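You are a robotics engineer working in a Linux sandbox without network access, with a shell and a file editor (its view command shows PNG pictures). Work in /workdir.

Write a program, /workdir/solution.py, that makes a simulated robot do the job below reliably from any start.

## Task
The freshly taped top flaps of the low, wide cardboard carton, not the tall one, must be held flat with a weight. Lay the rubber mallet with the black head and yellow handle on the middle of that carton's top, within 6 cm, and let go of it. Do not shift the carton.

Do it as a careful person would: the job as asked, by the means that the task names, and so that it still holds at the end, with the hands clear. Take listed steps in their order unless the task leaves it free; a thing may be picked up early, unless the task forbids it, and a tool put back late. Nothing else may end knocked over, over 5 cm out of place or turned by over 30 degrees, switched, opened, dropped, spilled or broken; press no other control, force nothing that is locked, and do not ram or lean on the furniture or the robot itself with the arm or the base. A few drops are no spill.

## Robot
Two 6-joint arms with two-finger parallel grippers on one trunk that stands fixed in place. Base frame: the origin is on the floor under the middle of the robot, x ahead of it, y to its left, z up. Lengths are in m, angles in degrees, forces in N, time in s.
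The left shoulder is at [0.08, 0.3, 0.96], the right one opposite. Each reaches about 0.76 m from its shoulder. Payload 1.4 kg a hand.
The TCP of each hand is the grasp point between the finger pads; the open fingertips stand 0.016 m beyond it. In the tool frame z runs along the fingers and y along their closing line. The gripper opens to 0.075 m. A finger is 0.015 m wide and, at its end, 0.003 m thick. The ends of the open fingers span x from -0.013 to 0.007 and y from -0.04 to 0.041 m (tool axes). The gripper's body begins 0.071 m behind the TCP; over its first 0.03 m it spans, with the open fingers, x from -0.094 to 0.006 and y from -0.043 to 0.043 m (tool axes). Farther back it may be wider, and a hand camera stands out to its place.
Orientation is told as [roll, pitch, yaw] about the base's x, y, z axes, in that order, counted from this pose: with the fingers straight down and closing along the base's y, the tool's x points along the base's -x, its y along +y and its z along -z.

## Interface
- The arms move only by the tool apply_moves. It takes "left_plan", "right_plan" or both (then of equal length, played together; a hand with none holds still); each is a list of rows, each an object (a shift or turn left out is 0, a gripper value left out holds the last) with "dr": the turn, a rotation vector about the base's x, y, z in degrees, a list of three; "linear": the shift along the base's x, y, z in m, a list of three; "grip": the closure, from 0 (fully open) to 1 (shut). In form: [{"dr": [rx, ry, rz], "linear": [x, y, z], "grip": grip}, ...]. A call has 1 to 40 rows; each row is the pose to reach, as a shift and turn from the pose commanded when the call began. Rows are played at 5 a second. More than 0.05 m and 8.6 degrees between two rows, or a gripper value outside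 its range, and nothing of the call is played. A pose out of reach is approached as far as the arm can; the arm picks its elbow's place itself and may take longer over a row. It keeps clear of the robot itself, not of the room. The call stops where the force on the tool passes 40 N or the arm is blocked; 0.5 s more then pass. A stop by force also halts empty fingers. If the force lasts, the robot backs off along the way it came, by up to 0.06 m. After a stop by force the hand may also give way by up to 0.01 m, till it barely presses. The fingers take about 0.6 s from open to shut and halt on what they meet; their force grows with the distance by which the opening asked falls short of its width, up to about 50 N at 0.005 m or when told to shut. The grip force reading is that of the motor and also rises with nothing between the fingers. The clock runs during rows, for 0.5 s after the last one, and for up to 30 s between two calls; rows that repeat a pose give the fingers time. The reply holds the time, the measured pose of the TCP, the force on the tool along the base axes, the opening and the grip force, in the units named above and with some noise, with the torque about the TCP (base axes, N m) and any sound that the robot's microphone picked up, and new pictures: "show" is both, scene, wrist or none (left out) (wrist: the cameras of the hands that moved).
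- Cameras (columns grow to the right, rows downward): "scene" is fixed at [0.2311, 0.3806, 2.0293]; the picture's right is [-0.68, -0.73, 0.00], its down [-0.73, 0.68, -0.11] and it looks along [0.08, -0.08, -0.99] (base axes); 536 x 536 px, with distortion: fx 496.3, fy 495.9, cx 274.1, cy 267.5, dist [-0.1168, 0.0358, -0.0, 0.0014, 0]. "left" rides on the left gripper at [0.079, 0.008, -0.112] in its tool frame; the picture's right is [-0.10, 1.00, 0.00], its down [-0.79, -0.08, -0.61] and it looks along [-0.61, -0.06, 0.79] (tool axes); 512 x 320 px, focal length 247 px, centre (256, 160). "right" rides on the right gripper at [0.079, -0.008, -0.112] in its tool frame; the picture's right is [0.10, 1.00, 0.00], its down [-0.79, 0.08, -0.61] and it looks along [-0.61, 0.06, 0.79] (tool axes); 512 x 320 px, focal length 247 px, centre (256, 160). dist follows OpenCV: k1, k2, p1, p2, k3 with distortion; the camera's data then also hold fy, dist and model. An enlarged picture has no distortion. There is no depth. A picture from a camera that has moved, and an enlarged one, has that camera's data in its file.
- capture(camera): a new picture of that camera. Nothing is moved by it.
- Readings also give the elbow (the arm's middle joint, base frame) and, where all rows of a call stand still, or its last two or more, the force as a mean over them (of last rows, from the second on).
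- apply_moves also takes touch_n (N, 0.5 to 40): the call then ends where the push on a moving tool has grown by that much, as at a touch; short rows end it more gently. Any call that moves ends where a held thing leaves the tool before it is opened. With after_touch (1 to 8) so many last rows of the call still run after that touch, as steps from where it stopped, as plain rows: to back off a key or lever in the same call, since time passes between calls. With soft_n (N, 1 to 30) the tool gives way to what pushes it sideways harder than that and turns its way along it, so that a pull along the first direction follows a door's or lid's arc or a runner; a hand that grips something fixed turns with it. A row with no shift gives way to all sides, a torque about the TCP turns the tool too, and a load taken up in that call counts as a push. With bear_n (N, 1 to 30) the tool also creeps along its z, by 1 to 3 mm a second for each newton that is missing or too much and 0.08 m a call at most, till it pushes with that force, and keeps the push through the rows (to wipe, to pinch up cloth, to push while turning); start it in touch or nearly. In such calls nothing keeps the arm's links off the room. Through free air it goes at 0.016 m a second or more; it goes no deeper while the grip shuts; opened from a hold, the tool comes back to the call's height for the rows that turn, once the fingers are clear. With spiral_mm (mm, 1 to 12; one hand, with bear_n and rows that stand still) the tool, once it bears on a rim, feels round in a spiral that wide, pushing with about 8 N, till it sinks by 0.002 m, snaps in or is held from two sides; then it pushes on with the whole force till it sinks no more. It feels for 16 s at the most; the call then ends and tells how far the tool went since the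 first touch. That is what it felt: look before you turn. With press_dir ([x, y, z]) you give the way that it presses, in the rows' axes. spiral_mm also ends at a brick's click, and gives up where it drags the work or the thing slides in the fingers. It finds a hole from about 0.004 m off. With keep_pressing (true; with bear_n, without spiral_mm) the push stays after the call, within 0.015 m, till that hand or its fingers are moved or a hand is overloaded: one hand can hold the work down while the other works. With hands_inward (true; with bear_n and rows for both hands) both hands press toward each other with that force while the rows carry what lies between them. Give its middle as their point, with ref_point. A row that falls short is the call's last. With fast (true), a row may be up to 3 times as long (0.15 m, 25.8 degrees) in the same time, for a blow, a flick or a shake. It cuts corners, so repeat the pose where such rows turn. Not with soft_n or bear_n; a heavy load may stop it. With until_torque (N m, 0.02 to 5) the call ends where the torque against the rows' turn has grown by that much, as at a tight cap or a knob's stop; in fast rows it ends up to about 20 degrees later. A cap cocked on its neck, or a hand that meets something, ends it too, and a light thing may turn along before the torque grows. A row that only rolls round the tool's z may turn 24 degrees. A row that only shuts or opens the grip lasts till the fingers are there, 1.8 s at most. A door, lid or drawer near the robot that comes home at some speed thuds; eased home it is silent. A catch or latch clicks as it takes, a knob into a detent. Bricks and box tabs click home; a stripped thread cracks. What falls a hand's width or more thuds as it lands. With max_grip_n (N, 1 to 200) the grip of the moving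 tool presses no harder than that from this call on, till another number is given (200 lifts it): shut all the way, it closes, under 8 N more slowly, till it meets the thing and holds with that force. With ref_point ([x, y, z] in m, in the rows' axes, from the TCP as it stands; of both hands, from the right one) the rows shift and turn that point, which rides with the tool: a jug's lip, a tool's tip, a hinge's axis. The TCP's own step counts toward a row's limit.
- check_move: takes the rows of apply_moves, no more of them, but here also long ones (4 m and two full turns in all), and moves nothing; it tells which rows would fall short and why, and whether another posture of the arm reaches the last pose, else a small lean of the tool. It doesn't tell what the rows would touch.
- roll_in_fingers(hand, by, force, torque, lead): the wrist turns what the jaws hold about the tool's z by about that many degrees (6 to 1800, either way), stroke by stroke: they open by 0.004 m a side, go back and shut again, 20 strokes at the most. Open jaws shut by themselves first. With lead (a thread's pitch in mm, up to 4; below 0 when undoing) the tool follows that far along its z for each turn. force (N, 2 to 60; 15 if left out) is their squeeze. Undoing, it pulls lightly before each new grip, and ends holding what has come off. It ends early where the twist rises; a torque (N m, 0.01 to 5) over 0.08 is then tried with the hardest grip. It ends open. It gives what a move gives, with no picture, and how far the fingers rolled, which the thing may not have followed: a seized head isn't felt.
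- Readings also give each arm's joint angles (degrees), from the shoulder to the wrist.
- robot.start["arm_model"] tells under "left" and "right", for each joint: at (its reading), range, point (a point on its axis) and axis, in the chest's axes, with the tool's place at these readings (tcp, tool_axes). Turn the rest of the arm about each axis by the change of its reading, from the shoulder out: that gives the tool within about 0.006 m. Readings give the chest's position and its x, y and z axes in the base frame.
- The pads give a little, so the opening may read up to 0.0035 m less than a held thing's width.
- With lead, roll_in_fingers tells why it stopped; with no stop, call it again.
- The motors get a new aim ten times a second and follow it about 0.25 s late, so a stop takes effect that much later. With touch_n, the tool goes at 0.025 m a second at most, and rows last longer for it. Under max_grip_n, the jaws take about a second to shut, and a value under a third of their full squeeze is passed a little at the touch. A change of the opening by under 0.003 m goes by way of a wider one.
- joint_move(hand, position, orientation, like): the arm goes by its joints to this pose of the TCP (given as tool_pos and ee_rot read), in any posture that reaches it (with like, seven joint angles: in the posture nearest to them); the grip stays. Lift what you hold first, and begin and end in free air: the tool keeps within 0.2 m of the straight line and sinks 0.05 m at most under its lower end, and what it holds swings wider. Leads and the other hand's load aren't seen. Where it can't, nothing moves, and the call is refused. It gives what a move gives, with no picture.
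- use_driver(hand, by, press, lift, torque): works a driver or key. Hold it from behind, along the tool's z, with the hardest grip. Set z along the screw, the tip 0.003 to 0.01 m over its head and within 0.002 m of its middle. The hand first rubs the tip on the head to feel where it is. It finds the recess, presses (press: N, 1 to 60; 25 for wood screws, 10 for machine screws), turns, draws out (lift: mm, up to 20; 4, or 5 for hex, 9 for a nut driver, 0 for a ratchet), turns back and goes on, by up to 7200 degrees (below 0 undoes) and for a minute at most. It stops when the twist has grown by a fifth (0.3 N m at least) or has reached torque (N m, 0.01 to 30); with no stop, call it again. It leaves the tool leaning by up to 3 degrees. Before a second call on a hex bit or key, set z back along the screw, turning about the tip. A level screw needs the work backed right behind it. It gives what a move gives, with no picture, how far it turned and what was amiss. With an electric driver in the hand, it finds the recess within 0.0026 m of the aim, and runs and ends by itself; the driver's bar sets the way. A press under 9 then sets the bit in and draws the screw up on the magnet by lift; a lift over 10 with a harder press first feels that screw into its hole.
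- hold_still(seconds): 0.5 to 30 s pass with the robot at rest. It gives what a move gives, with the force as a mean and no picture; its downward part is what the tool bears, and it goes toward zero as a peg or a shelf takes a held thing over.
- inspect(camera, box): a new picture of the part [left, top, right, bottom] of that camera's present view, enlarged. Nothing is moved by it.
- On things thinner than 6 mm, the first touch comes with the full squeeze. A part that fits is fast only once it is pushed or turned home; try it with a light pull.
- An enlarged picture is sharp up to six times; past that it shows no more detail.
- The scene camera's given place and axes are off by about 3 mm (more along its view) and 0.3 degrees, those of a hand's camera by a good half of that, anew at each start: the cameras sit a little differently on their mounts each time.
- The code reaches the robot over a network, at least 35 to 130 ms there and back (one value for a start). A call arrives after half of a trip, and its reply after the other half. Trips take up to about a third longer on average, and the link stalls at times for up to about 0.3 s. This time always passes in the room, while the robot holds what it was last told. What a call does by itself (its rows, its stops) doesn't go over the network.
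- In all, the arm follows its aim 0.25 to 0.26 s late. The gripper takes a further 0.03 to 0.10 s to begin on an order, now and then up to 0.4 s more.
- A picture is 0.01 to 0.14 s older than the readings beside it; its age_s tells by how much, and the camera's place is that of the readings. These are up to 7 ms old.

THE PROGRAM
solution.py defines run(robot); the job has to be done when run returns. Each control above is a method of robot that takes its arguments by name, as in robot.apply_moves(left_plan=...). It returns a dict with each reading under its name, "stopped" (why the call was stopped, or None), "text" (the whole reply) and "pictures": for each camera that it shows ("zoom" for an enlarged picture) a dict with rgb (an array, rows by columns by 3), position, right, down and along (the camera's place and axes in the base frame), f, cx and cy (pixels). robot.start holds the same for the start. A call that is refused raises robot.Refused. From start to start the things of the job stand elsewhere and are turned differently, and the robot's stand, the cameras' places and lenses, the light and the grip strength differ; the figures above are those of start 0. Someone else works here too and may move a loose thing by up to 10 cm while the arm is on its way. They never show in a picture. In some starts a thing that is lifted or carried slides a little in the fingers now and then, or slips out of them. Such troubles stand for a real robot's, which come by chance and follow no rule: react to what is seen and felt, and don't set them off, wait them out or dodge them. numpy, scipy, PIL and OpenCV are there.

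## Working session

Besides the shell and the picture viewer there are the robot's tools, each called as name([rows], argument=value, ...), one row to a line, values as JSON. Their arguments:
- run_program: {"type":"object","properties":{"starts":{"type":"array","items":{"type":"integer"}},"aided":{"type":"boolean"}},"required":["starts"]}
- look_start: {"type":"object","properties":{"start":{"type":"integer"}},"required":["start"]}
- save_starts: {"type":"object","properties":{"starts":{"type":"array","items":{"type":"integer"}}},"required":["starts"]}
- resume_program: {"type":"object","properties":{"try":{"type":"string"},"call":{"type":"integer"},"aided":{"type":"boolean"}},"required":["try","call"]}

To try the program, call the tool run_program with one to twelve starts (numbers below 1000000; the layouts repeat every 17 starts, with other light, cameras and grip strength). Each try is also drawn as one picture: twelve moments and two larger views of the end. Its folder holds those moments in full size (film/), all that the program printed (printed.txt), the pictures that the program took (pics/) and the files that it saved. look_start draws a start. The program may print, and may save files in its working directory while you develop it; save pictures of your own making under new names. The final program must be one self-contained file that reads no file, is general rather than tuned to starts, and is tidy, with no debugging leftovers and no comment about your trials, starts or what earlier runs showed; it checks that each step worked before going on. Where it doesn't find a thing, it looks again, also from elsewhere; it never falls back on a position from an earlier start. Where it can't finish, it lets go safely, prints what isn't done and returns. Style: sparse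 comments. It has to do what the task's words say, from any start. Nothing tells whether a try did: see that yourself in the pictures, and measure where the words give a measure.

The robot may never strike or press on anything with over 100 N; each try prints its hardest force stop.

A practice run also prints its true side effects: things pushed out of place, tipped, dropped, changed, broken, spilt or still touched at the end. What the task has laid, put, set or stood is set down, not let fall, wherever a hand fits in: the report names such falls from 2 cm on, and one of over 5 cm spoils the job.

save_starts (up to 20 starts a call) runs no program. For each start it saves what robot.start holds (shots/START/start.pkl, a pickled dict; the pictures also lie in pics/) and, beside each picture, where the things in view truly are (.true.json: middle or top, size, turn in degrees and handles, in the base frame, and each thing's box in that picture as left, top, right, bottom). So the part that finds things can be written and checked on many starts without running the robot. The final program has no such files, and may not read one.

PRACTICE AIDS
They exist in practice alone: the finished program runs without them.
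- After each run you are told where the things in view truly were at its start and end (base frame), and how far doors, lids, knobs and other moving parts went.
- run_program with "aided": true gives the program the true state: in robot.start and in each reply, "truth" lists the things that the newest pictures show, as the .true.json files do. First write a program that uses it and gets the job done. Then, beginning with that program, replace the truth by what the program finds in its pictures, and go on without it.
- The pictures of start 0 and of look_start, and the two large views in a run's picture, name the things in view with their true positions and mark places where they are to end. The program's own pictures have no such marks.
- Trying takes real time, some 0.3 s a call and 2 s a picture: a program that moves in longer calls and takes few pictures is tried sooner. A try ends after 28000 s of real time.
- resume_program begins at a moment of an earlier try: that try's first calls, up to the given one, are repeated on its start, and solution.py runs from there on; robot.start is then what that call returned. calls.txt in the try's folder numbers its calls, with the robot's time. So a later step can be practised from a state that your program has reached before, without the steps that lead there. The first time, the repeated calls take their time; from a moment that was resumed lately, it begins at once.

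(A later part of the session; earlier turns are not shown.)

```bash
cd /workdir && cat dev/build.sh && wc -l src/*.py && cat src/a_head.py src/b_vision.py
```

```text
cd /workdir
if [ "$1" = final ]; then cat src/*.py | grep -v 'LOG(' > solution.py; else cat src/*.py dev/debug.py > solution.py; fi
python3 -m py_compile solution.py && wc -l solution.py
   91 src/a_head.py
  364 src/b_vision.py
  110 src/c_robot.py
  271 src/d_plan.py
  149 src/e_move.py
  276 src/f_job.py
 1261 total
"""Lay the rubber mallet on the middle of the low carton's top.

Poses are 4 x 4 matrices in the base frame. The mallet's frame lies on the surface that it
rests on, under its middle, with x toward the head. The carton's frame is its top's middle.
"""
from contextlib import suppress
from types import SimpleNamespace

import cv2
import numpy as np
from scipy import ndimage, optimize
from scipy.spatial.transform import Rotation

CARTON = np.array([0.38, 0.30, 0.137])
HEAD = np.array([0.131, 0.0, 0.029])
HEAD_RADIUS, HEAD_HALF = 0.029, 0.0505
SHAFT_RADIUS, SHAFT_THIN, GRIP_RADIUS = 0.0115, 0.0095, 0.016
SHAFT_FROM, SHAFT_TO, TAIL = -0.059, 0.102, -0.16
BALANCE, WEIGHT = 0.097, 6.5
SLOPE = 0.061
TABLE = 0.59
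CLUTTER = 0.07
CELL = 0.005
UP = np.array([0.0, 0.0, 1.0])


# ---------------------------------------------------------------- geometry

def unit(v):
    return v / np.maximum(np.linalg.norm(v, axis=-1, keepdims=True), 1e-9)


def frame(place=(0.0, 0.0, 0.0), turn=(0.0, 0.0, 0.0)):
    place, turn = np.broadcast_arrays(np.asarray(place, float), np.asarray(turn, float))
    pose = np.zeros(place.shape[:-1] + (4, 4))
    spin = Rotation.from_rotvec(turn.reshape(-1, 3).copy()).as_matrix()
    pose[..., :3, :3] = spin.reshape(place.shape[:-1] + (3, 3))
    pose[..., :3, 3], pose[..., 3, 3] = place, 1.0
    return pose


def carry(pose, points):
    return points @ np.swapaxes(pose[..., :3, :3], -1, -2) + pose[..., None, :3, 3]


def spot(pose, point):
    return pose[..., :3, :3] @ np.asarray(point, float) + pose[..., :3, 3]


def moved(pose, shift=(0.0, 0.0, 0.0), turn=(0.0, 0.0, 0.0), pivot=None):
    pivot = pose[..., :3, 3] if pivot is None else pivot
    return frame(pivot + np.asarray(shift), turn) @ frame(-pivot) @ pose


def difference(start, end):
    spin = end[..., :3, :3] @ np.swapaxes(start[..., :3, :3], -1, -2)
    return end[..., :3, 3] - start[..., :3, 3], Rotation.from_matrix(spin).as_rotvec()


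def heading(pose):
    return np.arctan2(pose[..., 1, 0], pose[..., 0, 0])


def on_handle(s):
    s = np.asarray(s, float)
    return np.stack([s, 0 * s, HEAD[2] + SLOPE * (s - HEAD[0])], -1)


def on_end(sign):
    """The mallet's frame, from the surface, when its head stands on one of its faces."""
    return (frame([HEAD[0], 0, 0.0535], [0, -0.136, 0]) @ frame(turn=[sign * np.pi / 2, 0, 0])
            @ frame(turn=[0, SLOPE, 0]) @ frame(-HEAD))


def stands(mallet):
    return abs(mallet[2, 1]) > 0.7


def box_gap(pose, points, half):
    out = np.abs((points - pose[:3, 3]) @ pose[:3, :3]) - half
    x, y, z = out[..., 0], out[..., 1], out[..., 2]
    outside = np.sqrt(np.maximum(x, 0) ** 2 + np.maximum(y, 0) ** 2 + np.maximum(z, 0) ** 2)
    return outside + np.minimum(np.maximum(np.maximum(x, y), z), 0)


def carton_gap(carton, points):
    return box_gap(moved(carton, -UP * CARTON[2]), points, CARTON * [0.5, 0.5, 1])


def grid(*axes):
    return np.stack(np.meshgrid(*axes, indexing="ij"), -1).reshape(-1, len(axes))


# ---------------------------------------------------------------- vision

class View:
    """A picture with its camera, its colour maps and the mask of what the hand hides in it."""

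    def __init__(self, picture, white=None):
        self.data = picture
        self.place = np.asarray(picture["position"], float)
        self.axes = np.array([picture["right"], picture["down"], picture["along"]], float)
        self.rgb = cv2.GaussianBlur(np.asarray(picture["rgb"], np.float32), (0, 0), 0.7)
        self.size = np.array(self.rgb.shape[1::-1])
        log = np.log(self.rgb + 8)
        if white is None:
            flat = log.reshape(-1, 3)[::7]
            light = flat.sum(1)
            flat = flat[light >= np.percentile(light, 40)]
            tint = flat[:, 0] - flat[:, 2]
            white = np.median(flat[tint <= np.percentile(tint, 60)], 0)
        self.white = white
        r, g, b = np.moveaxis(log - white, -1, 0)
        self.yellow, self.red, self.olive = 2 * g - r - b, r - g, g - b
        self.light = (r + g + b) / 3
        self.hidden = np.zeros(self.light.shape, np.uint8)

    def project(self, points):
        local = (points - self.place) @ self.axes.T
        depth = np.maximum(local[..., 2], 0.01)
        x, y = local[..., 0] / depth, local[..., 1] / depth
        if self.data.get("dist") is not None:
            k1, k2, p1, p2, k3 = self.data["dist"]
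            r = np.minimum(x * x + y * y, 1.5)
            gain = 1 + r * (k1 + r * (k2 + r * k3))
            x, y = (x * gain + 2 * p1 * x * y + p2 * (r + 2 * x * x),
                    y * gain + 2 * p2 * x * y + p1 * (r + 2 * y * y))
        f = self.data["f"]
        return np.stack([self.data["cx"] - 0.5 + f * x,
                         self.data["cy"] - 0.5 + self.data.get("fy", f) * y], -1)

    def holds(self, pixels, border=1):
        return ((pixels >= border) & (pixels <= self.size - 1 - border)).all(-1)

    def read(self, image, pixels):
        flat = np.clip(pixels, -9, 9999).reshape(-1, pixels.shape[-2], 2).astype(np.float32)
        values = cv2.remap(image.astype(np.float32), flat, None, cv2.INTER_LINEAR)
        return values.reshape(pixels.shape[:-1])

    def at(self, image, points):
        return self.read(image, self.project(points))

    def paint(self, parts, grow=0):
        """The mask of the convex hulls of these point sets."""
        mask = np.zeros(self.light.shape, np.uint8)
        for part in parts:
            pixels = np.clip(self.project(part), -3000, 3000).round().astype(np.int32)
            cv2.fillConvexPoly(mask, cv2.convexHull(pixels), 1)
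        return cv2.dilate(mask, np.ones((2 * grow + 1,) * 2, np.uint8))


def ramp(values, low, high):
    return np.clip((values - low) / (high - low), 0, 1)


def level_grid(height, cell):
    x, y = np.meshgrid(np.arange(0.0, 1.2, cell), np.arange(-1.0, 1.0, cell))
    return np.stack([x, y, np.full_like(x, height)], -1)


def look_up(chart, points):
    cells = np.array([points[..., 1] + 1.0, points[..., 0]]) / CELL
    return ndimage.map_coordinates(chart, cells, order=1, mode="nearest")


def match(view, images, template, height, cell, radius, angles, count):
    """The best level poses of a template (one weight map an image) at this height."""
    ground = level_grid(height, cell)
    planes = [view.at(image, ground) for image in images]
    steps = np.arange(-round(radius / cell), round(radius / cell) + 1) * cell
    x, y = np.meshgrid(steps, steps)
    scores = []
    for a in angles:
        weights = template(x * np.cos(a) + y * np.sin(a), y * np.cos(a) - x * np.sin(a))
        scores.append(sum(cv2.filter2D(p, -1, w.astype(np.float32), borderType=cv2.BORDER_CONSTANT)
                          for p, w in zip(planes, weights)))
    best, which = np.max(scores, 0), np.argmax(scores, 0)
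    found = []
    for _ in range(count):
        index = np.unravel_index(best.argmax(), best.shape)
        found.append((float(best[index]), frame(ground[index], UP * angles[which[index]])))
        best[np.linalg.norm(ground - ground[index], axis=-1) < radius / 3] = -9
    return found


def share(region):
    return region / max(region.sum(), 1)


def find_edges(view, image, pixels, normals, reach):
    """How far along each normal the image falls most steeply, and by how much."""
    steps = np.arange(-reach - 1.5, reach + 1.6, 0.5)
    profile = view.read(image, pixels[:, None] + steps[:, None] * normals[:, None])
    fall, steps = profile[:, :-4] - profile[:, 4:], steps[2:-2]
    k = (fall * (1 - 0.4 * (steps / reach) ** 2))[:, 1:-1].argmax(1) + 1
    a, b, c = (fall[np.arange(len(k)), k + i] for i in (-1, 0, 1))
    fine = np.clip((a - c) / np.minimum(a - 2 * b + c, -1e-6) / 4, -0.25, 0.25)
    return steps[k] + fine, b


def outline(view, pose, part, count):
    """Points round a convex part's silhouette, with their pixels and outward normals."""
    pixels = view.project(carry(pose, part))
    a = cv2.convexHull(pixels.astype(np.float32), returnPoints=False)[:, 0]
    b = np.roll(a, -1)
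    ends = np.cumsum(np.linalg.norm(pixels[b] - pixels[a], axis=1))
    marks = np.linspace(0, ends[-1], count, endpoint=False)
    k = np.searchsorted(ends, marks, "right")
    t = (ends[k] - marks) / np.diff(ends, prepend=0)[k]
    points = part[b[k]] + t[:, None] * (part[a[k]] - part[b[k]])
    normals = unit(pixels[b[k]] - pixels[a[k]])[:, ::-1] * [1, -1]
    return points, view.project(carry(pose, points)), normals


def fit_pose(view, pose, measure, prior, pivot, sigma, reaches):
    """Fit a model's edges to the picture; sigma is the prior's spread in shift and turn."""
    sigma = np.asarray(sigma, float)
    change = frame(-pivot) @ pose @ np.linalg.inv(prior) @ frame(pivot)
    state = np.concatenate(difference(np.eye(4), change))

    def posed(v):
        return moved(prior, v[..., :3], v[..., 3:], pivot)

    miss, spread = np.zeros(0), sigma
    for reach in reaches:
        points, normals, offsets, weights = measure(view, posed(state), reach)
        if len(points) < 10:
            break
        goal = (view.project(carry(posed(state), points)) * normals).sum(-1) + offsets
        for _ in range(4):
            trials = state + np.vstack([np.zeros(6), 1e-4 * np.eye(6)])
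            along = (view.project(carry(posed(trials), points)) * normals).sum(-1)
            miss, slope = goal - along[0], (along[1:] - along[0]).T / 1e-4
            trust = weights / (1 + (miss / max(reach / 3, 0.8)) ** 2) ** 2 / 4
            normal = slope.T @ (slope * trust[:, None]) + np.diag(sigma ** -2)
            state = state + np.linalg.solve(normal, slope.T @ (trust * miss) - state / sigma ** 2)
        spread = np.sqrt(np.diag(np.linalg.inv(normal)))
        miss = np.where(weights > 0.3, np.abs(miss), 9.0)
    return posed(state), miss, spread


def mallet_parts():
    ring = np.linspace(0, 2 * np.pi, 24, endpoint=False)
    c, s = np.cos(ring), np.sin(ring)

    def tube(*stations):
        return np.vstack([on_handle(x) + np.stack([0 * c, wide * c, high * s], -1) for x, wide, high in stations])

    head = np.vstack([HEAD + np.stack([r * c, 0 * c + y * side, r * s], -1) for side in (1, -1)
                      for y, r in ((0.02, HEAD_RADIUS), (0.046, 0.0275), (HEAD_HALF, 0.025))])
    shaft = tube((SHAFT_FROM, SHAFT_RADIUS, SHAFT_THIN), (SHAFT_TO, SHAFT_RADIUS, SHAFT_THIN))
    grip = tube((-0.144, GRIP_RADIUS, GRIP_RADIUS), (-0.088, GRIP_RADIUS, GRIP_RADIUS), (SHAFT_FROM, 0.012, 0.012))
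    return head, shaft, grip


def head_gap(points):
    d = points - HEAD
    out = np.hypot(d[..., 0], d[..., 2]) - HEAD_RADIUS, np.abs(d[..., 1]) - HEAD_HALF
    return np.hypot(*np.maximum(out, 0)) + np.minimum(np.maximum(*out), 0)


def handle_gap(points):
    s = np.clip(points[..., 0], TAIL + GRIP_RADIUS, SHAFT_TO)
    radius = np.interp(s, [-0.088, -0.03], [GRIP_RADIUS, SHAFT_RADIUS])
    return np.linalg.norm(points - on_handle(s), axis=-1) - radius


def behind(view, pose, points, gap):
    eye = spot(np.linalg.inv(pose), view.place)
    rays = unit(eye - points)[:, None] * np.arange(0.004, 0.2, 0.004)[:, None]
    return (gap(points[:, None] + rays) < -0.001).any(1)


def mallet_edges(view, pose, reach):
    """Outline points of the mallet, their normals, and the edges that lie beside them."""
    found = []
    grey = view.rgb.mean(-1)
    images = -np.sqrt(grey + 4), 0.5 * (view.yellow + view.olive), -np.sqrt(grey + 4)
    others = handle_gap, head_gap, head_gap
    for part, image, other, firm in zip(mallet_parts(), images, others, (1.2, 0.3, 1.2)):
        points, pixels, normals = outline(view, pose, part, 90)
        keep = view.holds(pixels, reach + 3) & ~behind(view, pose, points, other)
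        keep &= (points[:, 0] > -0.14) & ((other(points) > 0.002) | (other is head_gap))
        keep &= view.read(view.hidden, pixels) < 0.1
        if keep.any():
            offsets, fall = find_edges(view, image, pixels[keep], normals[keep], reach)
            found.append((points[keep], normals[keep], offsets, ramp(fall, 0.2 * firm, firm)))
    return [np.concatenate(x) for x in zip(*found)] or [np.zeros(0)] * 4


def mallet_likeness(view, poses):
    """For each pose: how yellow its shaft is against the sides, and how dark its head."""
    stations = on_handle(np.linspace(SHAFT_FROM + 0.006, SHAFT_TO - 0.006, 24))
    head = HEAD + grid([-0.014, 0.014], [-0.038, -0.02, 0.02, 0.038], [-0.012, 0.012])
    stations = stations[~behind(view, poses[0], stations, lambda p: head_gap(p) - 0.004)]
    shaft = carry(poses, stations)
    side = unit(np.cross(poses[:, None, :3, 0], shaft - view.place))

    def mean(image, points, unseen):
        if not points.size:
            return np.full(len(poses), unseen)
        pixels = view.project(points)
        seen = view.holds(pixels) & (view.read(view.hidden, pixels) < 0.5)
        return ((view.read(image, pixels) * seen).sum(1) + 2 * unseen) / (seen.sum(1) + 2)

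    yellow = ramp(view.yellow, 0.33, 0.55)
    inner = mean(yellow, np.concatenate([shaft + k * side for k in (-0.006, 0, 0.006)], 1), 0.65)
    outer = mean(yellow, np.concatenate([shaft + k * side for k in (-0.019, 0.019)], 1), 0.0)
    return inner - outer, mean(ramp(-view.light, 0.35, 0.8), carry(poses, head), 0.6)


def fit_mallet(view, guess, prior, pivot, sigma, reaches):
    pose, miss, _ = fit_pose(view, guess, mallet_edges, prior, pivot, sigma, reaches)
    shaft, head = mallet_likeness(view, pose[None])
    agree = float((miss < 1.5).sum() / max(len(miss), 40))
    return SimpleNamespace(pose=pose, agree=agree, yellow=shaft[0], dark=head[0])


def mallet_template(s, t):
    t = np.abs(t)
    along = (s > SHAFT_FROM) & (s < SHAFT_TO)
    head = (np.abs(s - HEAD[0]) < 0.024) & (t < 0.045)
    grip = (s > -0.14) & (s < SHAFT_FROM) & (t < 0.012)
    beside = (s > TAIL) & (s < SHAFT_TO - 0.01) & (t > 0.022) & (t < 0.045)
    yellow = share(along & (t < 0.01)) - share(along & beside) - 0.5 * share(head | grip)
    return yellow, 0.3 * share(head) + 0.15 * share(grip) - 0.15 * share(beside)


def leaning(view, carton, place):
    """The likeliest pose near this one, if any, with the handle propped on the carton."""
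    steps = np.linspace(-0.05, 0.05, 11)
    x, y, turn, pitch = grid(steps, steps, 10 * steps, np.radians(np.arange(16, 61, 4))).T
    poses = place @ frame(HEAD + np.stack([x, y, 0 * x], -1), turn[:, None] * UP)
    poses = poses @ frame(turn=pitch[:, None] * [0, 1, 0]) @ frame(-HEAD)
    gap = carton_gap(carton, carry(poses, on_handle(np.linspace(TAIL + 0.01, HEAD[0], 15)))).min(1)
    poses = poses[np.abs(gap - 0.013) < 0.008]
    return [poses[sum(mallet_likeness(view, poses)).argmax()]] if len(poses) else []


def find_mallet(view, carton):
    """The mallet's pose on the table or on the carton: lying, leaning, or with its head on end."""
    images = [image * (1 - view.hidden) for image in (ramp(view.yellow, 0.35, 0.6), ramp(-view.light, 0.5, 0.9))]
    reverse = moved(frame(), turn=UP * np.pi, pivot=on_handle((SHAFT_FROM + SHAFT_TO) / 2))
    guesses = []
    for height in (carton[2, 3] - CARTON[2], carton[2, 3]):
        for score, place in match(view, images, mallet_template, height + HEAD[2], 0.006, 0.18,
                                  np.radians(np.arange(0, 360, 6)), 2):
            place = moved(place, -UP * HEAD[2])
            over = box_gap(carton, spot(place, [BALANCE, 0, 0]), [*CARTON[:2] / 2, 9]) < 0
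            if score > 0.4 and over == (height == carton[2, 3]):
                guesses += [place, place @ on_end(1), place @ reverse @ on_end(1)]
                guesses += [] if over else leaning(view, carton, place)
    fits = [fit_mallet(view, guess, guess, guess[:3, 3], [0.05, 0.05, 0.005, 1e-3, 1e-3, 0.2], (7, 5, 3, 2, 2))
            for guess in guesses]
    fits = [fit for fit in fits if fit.yellow > 0.5 and fit.dark > 0.55 and fit.agree > 0.42]
    return max(fits, key=lambda fit: fit.agree).pose if fits else None


def hand_mask(view, tool, opening):
    parts = [grid([-0.094, 0.006], [-0.05, 0.05], [-0.071])]
    for balls in np.split(finger_balls(opening, 2), 2):
        corners = balls[:, None, :3] + balls[:, None, 3:] * grid([-1, 1], [-1, 1], [0])
        parts.append(corners.reshape(-1, 3))
    return view.paint([carry(tool, part) for part in parts], 4)


def track_mallet(view, prior, tool, span):
    """The mallet's pose as a hand's camera sees it, sought within span of where it is expected."""
    steps = np.linspace(-span, span, 9)
    offsets = grid(steps, steps, steps[2:7:2] * 0.7, [0.0], [0.0], [-0.08, 0.0, 0.08])
    offsets = offsets[np.argsort(np.abs(offsets).sum(1))]
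    shifts, pivot = carry(frame(turn=UP * heading(prior)), offsets[:, :3]), tool[:3, 3]
    trials = moved(prior, shifts, offsets[:, 3:], pivot)
    shaft, head = mallet_likeness(view, trials)
    rim, _, normals = outline(view, prior, mallet_parts()[0], 40)
    inner, outer = (view.project(carry(trials, rim) + k * normals @ view.axes[:2]) for k in (-0.005, 0.005))
    contrast = ramp(view.read(view.light, outer) - view.read(view.light, inner), 0.1, 0.6)
    contrast = (contrast * view.holds(inner) * view.holds(outer) * (view.read(view.hidden, inner) < 0.5)).mean(1)
    scores = shaft + head + 1.5 * contrast - 4 * np.linalg.norm(shifts, axis=1) - abs(offsets[:, 5])
    fit = fit_mallet(view, trials[scores.argmax()], prior, pivot, [span / 2] * 3 + [0.07] * 3, (16, 10, 6, 4, 3, 2))
    LOG("sight", prior, fit, tool)
    return fit.pose if fit.yellow > 0.45 and fit.dark > 0.45 and fit.agree > 0.35 else None


def carton_corners(grow=0.0):
    half = CARTON[:2] / 2 + grow
    return grid([-half[0], half[0]], [-half[1], half[1]], [-CARTON[2], 0.0])


def carton_edges(view, pose, reach):
    points, pixels, normals = outline(view, pose, carton_corners(), 200)
    offsets, fall = find_edges(view, np.minimum(view.red, 0.3), pixels, normals, reach)
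    edge = pixels + offsets[:, None] * normals
    keep = view.holds(edge, 4) & (view.read(view.red, edge + 4 * normals) < 0.12)
    keep &= view.read(view.light, edge + 4 * normals) > -1.3
    return points, normals, offsets, keep * ramp(fall, 0.03, 0.1)


def fit_carton(view, guess, lift):
    pose, miss, spread = fit_pose(view, guess, carton_edges, guess, guess[:3, 3],
                                  [0.05, 0.05, lift, 1e-3, 1e-3, 0.2], (22, 14, 8, 4, 2))
    top = carry(pose, grid(np.linspace(-0.17, 0.17, 14), np.linspace(-0.13, 0.13, 10), [0.0]))
    filled = (view.at(view.red, top) > 0.04).mean()
    agree = (miss < 1.2).mean()
    sure = agree > 0.4 and filled > 0.5 and spread[:2].max() < 0.004
    return SimpleNamespace(pose=pose, sure=sure, agree=agree)


def carton_template(s, t):
    s, t = np.abs(s), np.abs(t)
    top = (s < CARTON[0] / 2) & (t < CARTON[1] / 2)
    rim = (s < CARTON[0] / 2 + 0.03) & (t < CARTON[1] / 2 + 0.03) & ~top
    tape = top & (s < 0.02)
    return share(top & (s > 0.03)) - 0.5 * share(rim) - 0.3 * share(tape),


def find_carton(view, height, lift=0.05):
    """The pose of the carton whose top has the low one's size at about this height."""
    card = (view.red > 0.09) & (view.yellow < 0.35) & (view.olive > 0.22) & (view.light > -1.2)
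    if card.sum() < 500:
        return None
    top = np.percentile(view.light[card], 70)
    tone = np.median(view.red[card & (view.light > top - 0.15)])
    image = ramp(view.red, 0.6 * tone, 0.85 * tone) * ramp(view.light, top - 0.4, top - 0.2) * card
    fits = [fit_carton(view, pose, lift) for score, pose in match(
        view, [image], carton_template, height, 0.008, 0.29, np.radians(np.arange(0, 180, 3)), 3)
        if score > 0.3]
    fits = [f for f in fits if f.sure and abs(f.pose[2, 3] - height) < 0.06]
    return max(fits, key=lambda f: f.agree).pose if fits else None


def survey_table(view, height, hidden):
    """The table's pose, and a chart of the distance to the other things that lie on it."""
    yellow = cv2.GaussianBlur(view.yellow, (0, 0), 1.5)
    bare = (yellow > 0.025) & (view.red < 0.06) & (view.light > -0.8) & (hidden == 0)
    if bare.sum() < 1000:
        return None
    tone = np.median(view.light[bare])
    evidence = 2 * ramp(yellow, 0.0, 0.035) * (view.red < 0.06) * (view.light > tone - 0.45) - 1
    evidence = evidence * (hidden == 0)

    def square(s, t):
        return share(np.maximum(np.abs(s), np.abs(t)) < TABLE / 2),

    (score, pose), = match(view, [evidence], square, height, 0.01, 0.43, np.radians(np.arange(0, 90, 1.5)), 1)
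    if score < 0.1:
        return None
    ground = level_grid(height + CLUTTER / 2, CELL)
    other = (view.at(view.light, ground) < tone - 0.65) | (view.at(view.olive, ground) < -0.15)
    rays = ground - view.place
    beneath = ground + rays * (height - ground[..., 2:]) / rays[..., 2:]
    other &= (box_gap(pose, beneath, [TABLE / 2, TABLE / 2, 1]) < -0.012) & (view.at(hidden, ground) < 0.1)
    other = ndimage.binary_opening(ndimage.binary_closing(other), np.ones((3, 3)))
    apart = ndimage.distance_transform_edt(~other) * CELL if other.any() else np.ones(other.shape)
    return SimpleNamespace(pose=pose, apart=apart)
```

```bash
cd /workdir && cat src/c_robot.py src/d_plan.py
```

```text
# ---------------------------------------------------------------- the robot's shape

# Joints: azimuth, upper arm's rise, elbow's bend, wrist's pitch, swing and roll.
LOW = np.radians([-100, -20, 15, -60, -78, -114])
HIGH = np.radians([100, 150, 150, 99, 78, 114])
EASE = np.radians([15, 10, 15, 10, 25, 12])
STOPS = np.radians([[-140, -26, 6, -72, -86, -117], [140, 175, 159, 101, 86, 117]])
GIVE = np.radians([0.6, 0.58, 0.45, 3.6, 3.3, 4.0])  # for each N m
STICK = np.radians([0.2, 0.6, 0.5, 0.5, 0.5, 0.3])


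class Arm:
    """The kinematics of one arm."""

    def __init__(self, start, side):
        model, chest = start["arm_model"][side], np.array(start["chest position"])
        points, axes = np.array(model["point"]) + chest, np.array(model["axis"])
        self.side, self.outward = side, np.sign(points[0, 1])
        self.base = np.append(points[0, :2], points[1, 2])
        self.offset, self.upper, self.lower = (
            np.linalg.norm(v) for v in (points[1] - self.base, points[3] - points[1], points[4] - points[3]))
        self.wrist = abs((points[5] - points[4]) @ np.cross(axes[4], axes[5]))
        hub = points[5] - axes[5] * ((points[5] - points[4]) @ axes[5])
        self.tcp = np.array(model["tool_axes"]) @ (np.array(model["tcp"]) + chest - hub)
        self.drift = None

    def joints(self, pose, least_bend=0.1):
        hub = spot(pose, -self.tcp) - self.base
        azimuth = np.arctan2(hub[..., 1], hub[..., 0])
        plane = np.swapaxes(frame(turn=azimuth[..., None] * UP)[..., :3, :3], -1, -2) @ pose[..., :3, :3]
        x, z = plane[..., 0], plane[..., 2]
        swing, slope = np.arcsin(np.clip(z[..., 1], -1, 1)), np.arctan2(z[..., 2], z[..., 0])
        out = np.hypot(hub[..., 0], hub[..., 1]) - self.offset - self.wrist * np.cos(slope)
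        high = hub[..., 2] - self.wrist * np.sin(slope)
        a, b = self.upper, self.lower
        bend = np.arccos(np.clip((out ** 2 + high ** 2 - a * a - b * b) / (2 * a * b), -1, np.cos(least_bend)))
        rise = np.arctan2(high, out) + np.arctan2(b * np.sin(bend), a + b * np.cos(bend))
        level = np.stack([np.sin(slope), 0 * slope, -np.cos(slope)], -1)
        roll = np.arctan2((x * np.cross(z, level)).sum(-1), (x * level).sum(-1))
        return np.stack([azimuth, rise, bend, rise - bend - slope, swing, roll], -1)

    def forward(self, joints):
        """The tool's pose, and balls (centre, radius) that fill the arm's links."""
        azimuth, rise, bend, pitch, swing, roll = np.moveaxis(joints, -1, 0)[..., None]
        out = np.concatenate([np.cos(azimuth), np.sin(azimuth), 0 * azimuth], -1)

        def along(angle):
            return out * np.cos(angle) + UP * np.sin(angle)

        slope = rise - bend - pitch
        shoulder = self.base + self.offset * out
        elbow = shoulder + self.upper * along(rise)
        wrist = elbow + self.lower * along(rise - bend)
        hub = wrist + self.wrist * along(slope)
        z = along(slope) * np.cos(swing) + np.cross(UP, out) * np.sin(swing)
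        level = along(slope - np.pi / 2)
        x = level * np.cos(roll) + np.cross(z, level) * np.sin(roll)
        pose = frame(hub)
        pose[..., :3, :3] = np.stack([x, np.cross(z, x), z], -1)
        pose[..., :3, 3] = spot(pose, self.tcp)
        chain = [shoulder + t * (elbow - shoulder) for t in (0.35, 0.55, 0.8)]
        chain += [elbow + t * (wrist - elbow) for t in (0, 0.25, 0.5, 0.75, 1)]
        chain += [hub, hub - 0.06 * level]
        return pose, np.concatenate([np.stack(chain, -2), np.full(hub.shape[:-1] + (10, 1), 0.042)], -1)

    def raised(self, pose, height):
        """Joint angles this far above a pose, lifted by the shoulder alone, which costs no reach."""
        joints = self.joints(pose)
        joints[..., 1] += height / np.linalg.norm(pose[..., :2, 3] - self.base[:2], axis=-1)
        return joints

    def sag(self, joints, weight):
        """How far the joints give under a weight at the fingers."""
        heights = self.forward(joints[..., None, :] + 1e-3 * np.eye(7, 6))[0][..., 2, 3]
        return GIVE * weight * (heights[..., :6] - heights[..., 6:]) / 1e-3


def strain(joints):
    """Nothing in the middle of the joints' ranges, one at a limit, infinite beyond it."""
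    near = np.maximum(1 - np.minimum(joints - LOW, HIGH - joints) / EASE, 0)
    return np.where((near > 1).any(-1), np.inf, (near ** 2).sum(-1))


def finger_balls(opening, across=3):
    stations = [(0.0145, -0.007, 0.0015), (0.001, -0.018, 0.0045), (-0.019, -0.037, 0.0085),
                (-0.036, -0.06, 0.0125), (-0.058, -0.089, 0.017)]
    return np.array([(x, side * (opening / 2 + r), z, r) for side in (1, -1) for z, edge, r in stations
                     for x in np.linspace(edge + r, 0.007 - r, across)])


def palm_balls():
    body = [(x, y, -0.088, 0.018) for x in (-0.078, -0.044, -0.01) for y in (-0.028, 0.028)]
    return np.array(body + [(-0.044, 0, -0.125, 0.032), (0.02, 0, -0.122, 0.008),
                            (0.052, 0, -0.122, 0.008), (0.088, 0, -0.122, 0.018)])


def hand_balls(opening):
    return np.vstack([finger_balls(opening, 2), palm_balls()])


def mallet_balls():
    head = [(*(HEAD + [0, y, 0]), HEAD_RADIUS) for y in (-0.03, 0, 0.03)]
    return np.array(head + [(*on_handle(s), 0.014) for s in np.linspace(TAIL + 0.012, 0.08, 8)])


def placed(pose, balls):
    centres = carry(pose, balls[..., :3])
    return np.concatenate([centres, np.broadcast_to(balls[..., 3:], centres.shape[:-1] + (1,))], -1)


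# ---------------------------------------------------------------- planning

STANDOFF, LIFT, NARROW, WIDE, FALLS_SHORT, DETOUR = 0.08, 0.033, 0.031, 0.075, 0.006, 3.5


class Room:
    """What stands round the robot."""

    def __init__(self, carton, table, mallet, parked):
        self.carton, self.table, self.mallet, self.parked = carton, table, mallet, parked
        self.floor = carton[2, 3] - CARTON[2]

    def on_carton(self, pose):
        return pose[..., 2, 3] > self.floor + CARTON[2] - 0.025

    def miss(self):
        """How far the mallet's middle lies from the carton's; infinite unless it is on top."""
        if not self.on_carton(self.mallet):
            return np.inf
        return np.linalg.norm((spot(self.mallet, on_handle(0)) - self.carton[:3, 3])[:2])

    def clutter_gap(self, points):
        return np.hypot(look_up(self.table.apart, points), np.maximum(points[..., 2] - self.floor - CLUTTER, 0))

    def robot_gap(self, points, arm):
        gap = np.minimum(box_gap(frame([0.055, 0, 0.865]), points, [0.125, 0.42, 0.03]),
                         np.hypot(points[..., 0], points[..., 1]) - 0.06)
        for other, joints in self.parked.items():
            if other is not arm:
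                plane = frame(other.base, UP * joints[0]) @ frame([0.1, 0, 0.15])
                gap = np.minimum(gap, box_gap(plane, points, [0.25, 0.08, 0.2]))
        return gap

    def beside_table(self, points):
        return box_gap(self.table.pose, points, [TABLE / 2, TABLE / 2, 9])

    def beside_carton(self, points):
        return box_gap(self.carton, points, [*CARTON[:2] / 2, 9])

    def void(self, points):
        return np.minimum(self.beside_table(points), self.beside_carton(points))


def shaft_grasp(lean, tilt, flip):
    """A grasp of the shaft in the mallet's frame: leant round the shaft and tilted along it."""
    axis, side = unit(np.array([1.0, 0.0, SLOPE])), np.array([0.0, 1.0, 0.0])
    inward = side * np.sin(lean) - np.cross(axis, side) * np.cos(lean)
    z, y = inward * np.cos(tilt) + axis * np.sin(tilt), flip * np.cross(inward, axis)
    pose = frame()
    pose[:3, :3] = np.stack([np.cross(y, z), y, z], 1)
    opening = np.interp(abs(lean), [0.1, 0.45, 0.8], [0.066, 0.048, 0.04])
    past = (carry(pose, finger_balls(opening)[:, :3]) @ inward).max() + 0.0015

    def depth(width, centre):
        tips = placed(pose, finger_balls(width))
        sink = (tips[:, 2] - tips[:, 3]).min() - pose[2, 3]
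        return min(past + (centre[2] + sink - 0.001) / -inward[2], 0.024)

    for step in np.arange(0.008, 0.045, 0.002):
        centre = on_handle(BALANCE - step)
        first, last = depth(opening, centre), depth(NARROW, centre)
        pose[:3, 3] = centre + inward * (last - past)
        fingers = placed(pose, np.vstack([finger_balls(opening, 6), finger_balls(NARROW, 6)]))
        palm = placed(pose, palm_balls())
        play = (head_gap(fingers[:, :3]) - fingers[:, 3]).min()
        room = (np.min([palm[:, 2], head_gap(palm[:, :3]), handle_gap(palm[:, :3])], 0) - palm[:, 3]).min()
        if play > 0.007 and room > 0.011 and first > 0.004:
            cost = (step / 0.014) ** 2 + 2 * lean ** 2 + 3 * ramp(abs(lean), 0.52, 0.77)
            cost += 0.5 * ramp(-room, -0.03, -0.011)
            return SimpleNamespace(pose=pose, early=frame(inward * (first - last)) @ pose, staged=abs(lean) > 0.3,
                                   inward=inward, lean=lean, opening=opening, width=0.0215, cost=cost)
    return None


def head_grasp(lean, tilt, flip):
    """A grasp across one end of the head, for when the shaft is out of reach."""
    axis, side = np.array([np.cos(tilt), 0.0, np.sin(tilt)]), np.array([0.0, 1.0, 0.0])
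    inward = side * np.sin(lean) - np.cross(axis, side) * np.cos(lean)
    pose = frame()
    pose[:3, :3] = np.stack([flip * np.cross(axis, inward), flip * axis, inward], 1)
    for rise, step in grid([0, 0.004, 0.008], np.arange(0.026, 0.043, 0.002)):
        pose[:3, 3] = HEAD - np.sign(lean) * step * side + rise * np.cross(axis, side)
        fingers, palm = placed(pose, finger_balls(WIDE, 6)), placed(pose, palm_balls())
        play = (np.minimum(handle_gap(fingers[:, :3]), fingers[:, 2] + 0.005) - fingers[:, 3]).min()
        room = (np.minimum(palm[:, 2], head_gap(palm[:, :3])) - palm[:, 3]).min()
        if play > 0.007 and room > 0.011:
            return SimpleNamespace(pose=pose, early=pose, staged=False, inward=inward, lean=lean, opening=WIDE,
                                   width=0.055, cost=(step / 0.014) ** 2 + 400 * rise)
    return None


def all_grasps():
    """The grasps of the shaft, and then these together with those of the head."""
    def family(make, leans, tilts):
        leans = np.radians(np.union1d(leans, np.negative(leans)))
        return [grasp for values in grid(leans, np.radians(tilts), [1, -1]) if (grasp := make(*values))]

    shaft = family(shaft_grasp, [0, 12, 24, 34, 44, 54], [-40, -28, -18, -9, 0, 9, 18, 28, 40])
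    return shaft, shaft + family(head_grasp, [6, 24, 34, 42, 50], [-28, -20, -10, 0, 10, 20])


def lookout(tool):
    """Where the hand waits, back from this pose and above all that lies there."""
    rise = np.maximum(CLUTTER + STANDOFF * tool[..., 2, 2], 0)
    return frame(rise[..., None] * UP) @ tool @ frame(-UP * STANDOFF)


def hover(room, arm, tool):
    return np.where(room.on_carton(tool)[..., None], arm.raised(tool, 2 * LIFT), arm.joints(moved(tool, UP * LIFT)))


def visit_cost(room, arm, grasp, mallets):
    """How awkward it is to take up or lay down the mallet at each of these poses."""
    tool = mallets @ grasp.pose
    joints = np.stack([arm.joints(tool), arm.joints(lookout(tool)), hover(room, arm, tool)])
    cost = strain(joints).max(0) + 9 * ramp(np.ptp(joints, axis=0).max(-1), 0.9, 1.1)
    able = np.isfinite(cost)
    if able.any():
        tool, links = arm.forward(joints[:2, able])
        hand = placed(tool, hand_balls(grasp.opening))
        balls = np.concatenate([hand, links], -2)
        may_touch = 0.04 * (np.arange(balls.shape[-2]) < len(finger_balls(0, 2)))
        gap = np.min([carton_gap(room.carton, balls[..., :3]) + room.on_carton(mallets[able])[:, None] * may_touch,
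                      balls[..., 2] - room.floor + 0.02 + may_touch, room.clutter_gap(balls[..., :3])], 0)
        gap = (gap - balls[..., 3]).min((0, 2))
        gap = np.minimum(gap, (room.robot_gap(hand[..., :3], arm) - hand[..., 3]).min((0, 2)) - 0.01)
        lowest = (hand[..., 2] - hand[..., 3]).min((0, 2))
        gap[lowest < room.floor + CARTON[2] * room.on_carton(mallets[able]) - 0.014] = 0
        cost[able] += np.where(gap > 0.006, 3 * ramp(-gap, -0.035, -0.006) ** 2, np.inf)
    return cost


def edge_margin(surface, half, mallets, feet):
    return -box_gap(surface, carry(mallets, np.array(feet)), [*half, 9]).max(-1)


def carton_spots(room, arm, grasp):
    """Poses for laying the mallet on the carton, and their costs.

    Both its middle and its point of balance should be near the carton's middle. Where the
    reach is short, the head comes down a little rolled, on one rim. The poses allow for the
    drift with which this arm's last load has landed.
    """
    middle = room.carton[:3, 3]
    turns, along, nearer = grid(np.radians(np.arange(0, 360, 4)), [0, 0.015, 0.03], [0.006, 0.018, 0.03, 0.04]).T
    toward = unit((arm.base - middle) * [1, 1, 0])
    spots = frame(middle + nearer[:, None] * toward, turns[:, None] * UP) @ frame(along[:, None] * [-1, 0, 0])
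    centre, balance = (np.linalg.norm(spot(spots, [s, 0, 0]) - middle, axis=-1) for s in (0, BALANCE))
    costs = (np.maximum(centre - 0.025, 0) / 0.009) ** 2 + 2 * ramp(balance, 0.055, 0.095)
    rim = np.array([HEAD[0], -0.046 * np.sign(grasp.lean), 0])
    found = []
    for roll in [r for r in np.radians([0, 10, 20]) if r == 0 or 0.7 < abs(grasp.lean) + r < 1.13]:
        edge = edge_margin(room.carton, CARTON[:2] / 2, spots, [HEAD, rim if roll else HEAD])
        rolled = moved(frame(), turn=unit(rim - [TAIL, 0, 0]) * roll * np.sign(grasp.lean), pivot=rim)
        keep = (edge > 0.022) & (centre < 0.046)
        found.append((spots[keep] @ rolled, (costs + 2 * ramp(-edge, -0.045, -0.022) + 8 * roll)[keep]))
    spots, costs = (np.concatenate(x) for x in zip(*found))
    spots = frame(-(FALLS_SHORT * toward if arm.drift is None else arm.drift)) @ spots
    return spots, costs + visit_cost(room, arm, grasp, spots)


def table_spots(room):
    steps = np.arange(-0.24, 0.241, 0.03)
    places = carry(room.table.pose, grid(steps, steps, [room.floor - room.table.pose[2, 3]]))
    spots = frame(places[:, None], np.radians(np.arange(0, 360, 12))[:, None] * UP).reshape(-1, 4, 4)
    balls = placed(spots, mallet_balls())
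    gap = (np.minimum(carton_gap(room.carton, balls[..., :3]), room.clutter_gap(balls[..., :3])) - balls[..., 3]).min(1)
    edge = edge_margin(room.table.pose, [TABLE / 2] * 2, spots,
                       [[HEAD[0], 0.02, 0], [HEAD[0], -0.02, 0], [-0.09, 0, 0]])
    keep = (gap > 0.025) & (edge > 0.035)
    return spots[keep], ramp(-gap[keep], -0.05, -0.025) + ramp(-edge[keep], -0.07, -0.035)


def distrust(arm, grasp, failed):
    """The cost of being like the grasps that have failed."""
    angles = [np.linalg.norm(difference(grasp.pose, plan.grasp.pose)[1]) for plan in failed if plan.arm is arm]
    return 0.7 * sum(np.exp(-(angle / 0.3) ** 2) for angle in angles) ** 2


def choose(room, arms, grasps, failed):
    """The next transfer: to the carton, or first to a spot from which a better grasp is had."""
    pairs = [(arm, grasp) for arm in arms for grasp in grasps]
    own = np.array([grasp.cost + distrust(arm, grasp, failed) for arm, grasp in pairs])
    twin = room.mallet @ np.linalg.inv(on_end(1)) @ on_end(-1) if stands(room.mallet) else room.mallet
    mallets = np.array([room.mallet, twin])
    takes = np.array([visit_cost(room, *pair, mallets) for pair in pairs])
    take = takes.min(1)
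    finals = [carton_spots(room, *pair) for pair in pairs]
    lay = np.array([costs.min() for _, costs in finals])
    best = (own + take + lay).argmin()
    cost, goal = (own + take + lay)[best], finals[best][0][finals[best][1].argmin()]
    if cost > (own + take).min() + (own + lay).min() + DETOUR:
        spots, cramped = table_spots(room)

        def via(costs):
            order = np.argsort(costs)[:50]
            return order, np.array([costs[k] + visit_cost(room, *pairs[k], spots) for k in order])

        (order, first), (_, second) = via(own + take), via(own + lay)
        total = first + second.min(0) + cramped + DETOUR
        if total.min(initial=np.inf) < cost:
            k, j = np.unravel_index(total.argmin(), total.shape)
            best, cost, goal = order[k], total[k, j], spots[j]
    if not np.isfinite(cost):
        return None
    LOG("plan", *pairs[best], goal, cost)
    return SimpleNamespace(arm=pairs[best][0], grasp=pairs[best][1], mallet=mallets[takes[best].argmin()], goal=goal)


def hazard(room, mallet, tool):
    """How badly a fall would end: near an edge, on another thing, or with only the handle on the carton."""
    balance, side = spot(mallet, on_handle(BALANCE)), mallet[..., :3, 1]
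    landing = balance + 0.07 * side * (side * tool[..., :3, 2]).sum(-1, keepdims=True)
    edge, thing, bounce = np.maximum([1 + room.void(landing) / 0.15, 1 - look_up(room.table.apart, landing) / 0.12,
                                      1 + room.beside_table(balance) / 0.22], 0) ** 2
    handle = ramp(-room.beside_carton(carry(mallet, on_handle([-0.15, -0.08, 0]))).min(-1), -0.02, 0.05)
    return edge + thing + 0.5 * (bounce + handle) * ramp(room.beside_carton(balance), -0.04, 0)


def route(room, arm, start, end, opening, load=None):
    """Joint angles along a way that keeps clear. The load is the mallet's pose in the tool's frame."""
    own, margin, droop = hand_balls(opening), 0.055, 0.0
    if load is not None:
        own, margin, droop = np.vstack([own, placed(load, mallet_balls())]), 0.045, 0.02

    def gaps(tool, links):
        balls = np.concatenate([placed(tool, own), links], -2)
        points = balls[..., :3] - UP * droop
        above = balls[..., 2] - room.floor + droop / 2
        gap = np.min([above, carton_gap(room.carton, points), room.clutter_gap(points)], 0)
        gap[..., :len(own)] = np.minimum(gap[..., :len(own)], room.robot_gap(points[..., :len(own), :], arm))
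        if load is None and room.mallet is not None:
            local = carry(np.linalg.inv(room.mallet), points)
            gap = np.min([gap, head_gap(local), handle_gap(local)], 0)
        return gap - balls[..., 3]

    def trouble(joints):
        tool, links = arm.forward(joints)
        cost = 6 * (np.maximum(margin - gaps(tool, links), 0) ** 2).sum(-1)
        cost += 5e-4 * strain(np.clip(joints, LOW + 1e-4, HIGH - 1e-4))
        if load is not None:
            mallet = tool @ load
            height = spot(mallet, on_handle(BALANCE))[..., 2] - room.floor - HEAD_RADIUS
            cost += 0.01 * (1 - mallet[..., 2, 2]) + height * (0.004 + 0.15 * hazard(room, mallet, tool))
        return cost

    knots = np.linspace(0, 1, 14)
    blend = np.array([np.interp(np.linspace(0, 1, 53), knots, row) for row in np.eye(len(knots))]).T

    def total(flat):
        corners = np.vstack([start, flat.reshape(-1, 6), end])
        strides = np.diff(corners, axis=0)
        pull = strides * np.array([0.5, 0.5, 0.35, 0.25, 0.2, 0.15]) ** 2
        costs = trouble(blend[1::2] @ corners + 2e-3 * np.vstack([np.zeros(6), np.eye(6), -np.eye(6)])[:, None])
        slope = blend[1::2, 1:-1].T @ (costs[1:7] - costs[7:]).T / 4e-3 - 4 * np.diff(pull, axis=0)
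        return 50 * (2 * (pull * strides).sum() + costs[0].sum()), 50 * slope.ravel()

    t = knots[1:-1, None]
    bounds = list(zip(np.tile(LOW + 0.02, len(t)), np.tile(HIGH - 0.02, len(t))))
    least = min(0.015 - droop / 2, gaps(*arm.forward(np.array([start, end]))).min() - 0.004)
    found = []
    for arch in (0.15, 0.7):
        guess = start + t * (end - start) + np.sin(np.pi * t) ** 0.5 * arch * np.array([0, 1, 0.3, 0.5, 0, 0])
        result = optimize.minimize(total, np.clip(guess, LOW + 0.02, HIGH - 0.02).ravel(), jac=True,
                                   method="L-BFGS-B", bounds=bounds, options={"maxiter": 70})
        way = blend @ np.vstack([start, result.x.reshape(-1, 6), end])
        if gaps(*arm.forward(way)).min() > least:
            found.append((result.fun, way))
    return min(found, key=lambda pair: pair[0])[1] if found else None
```

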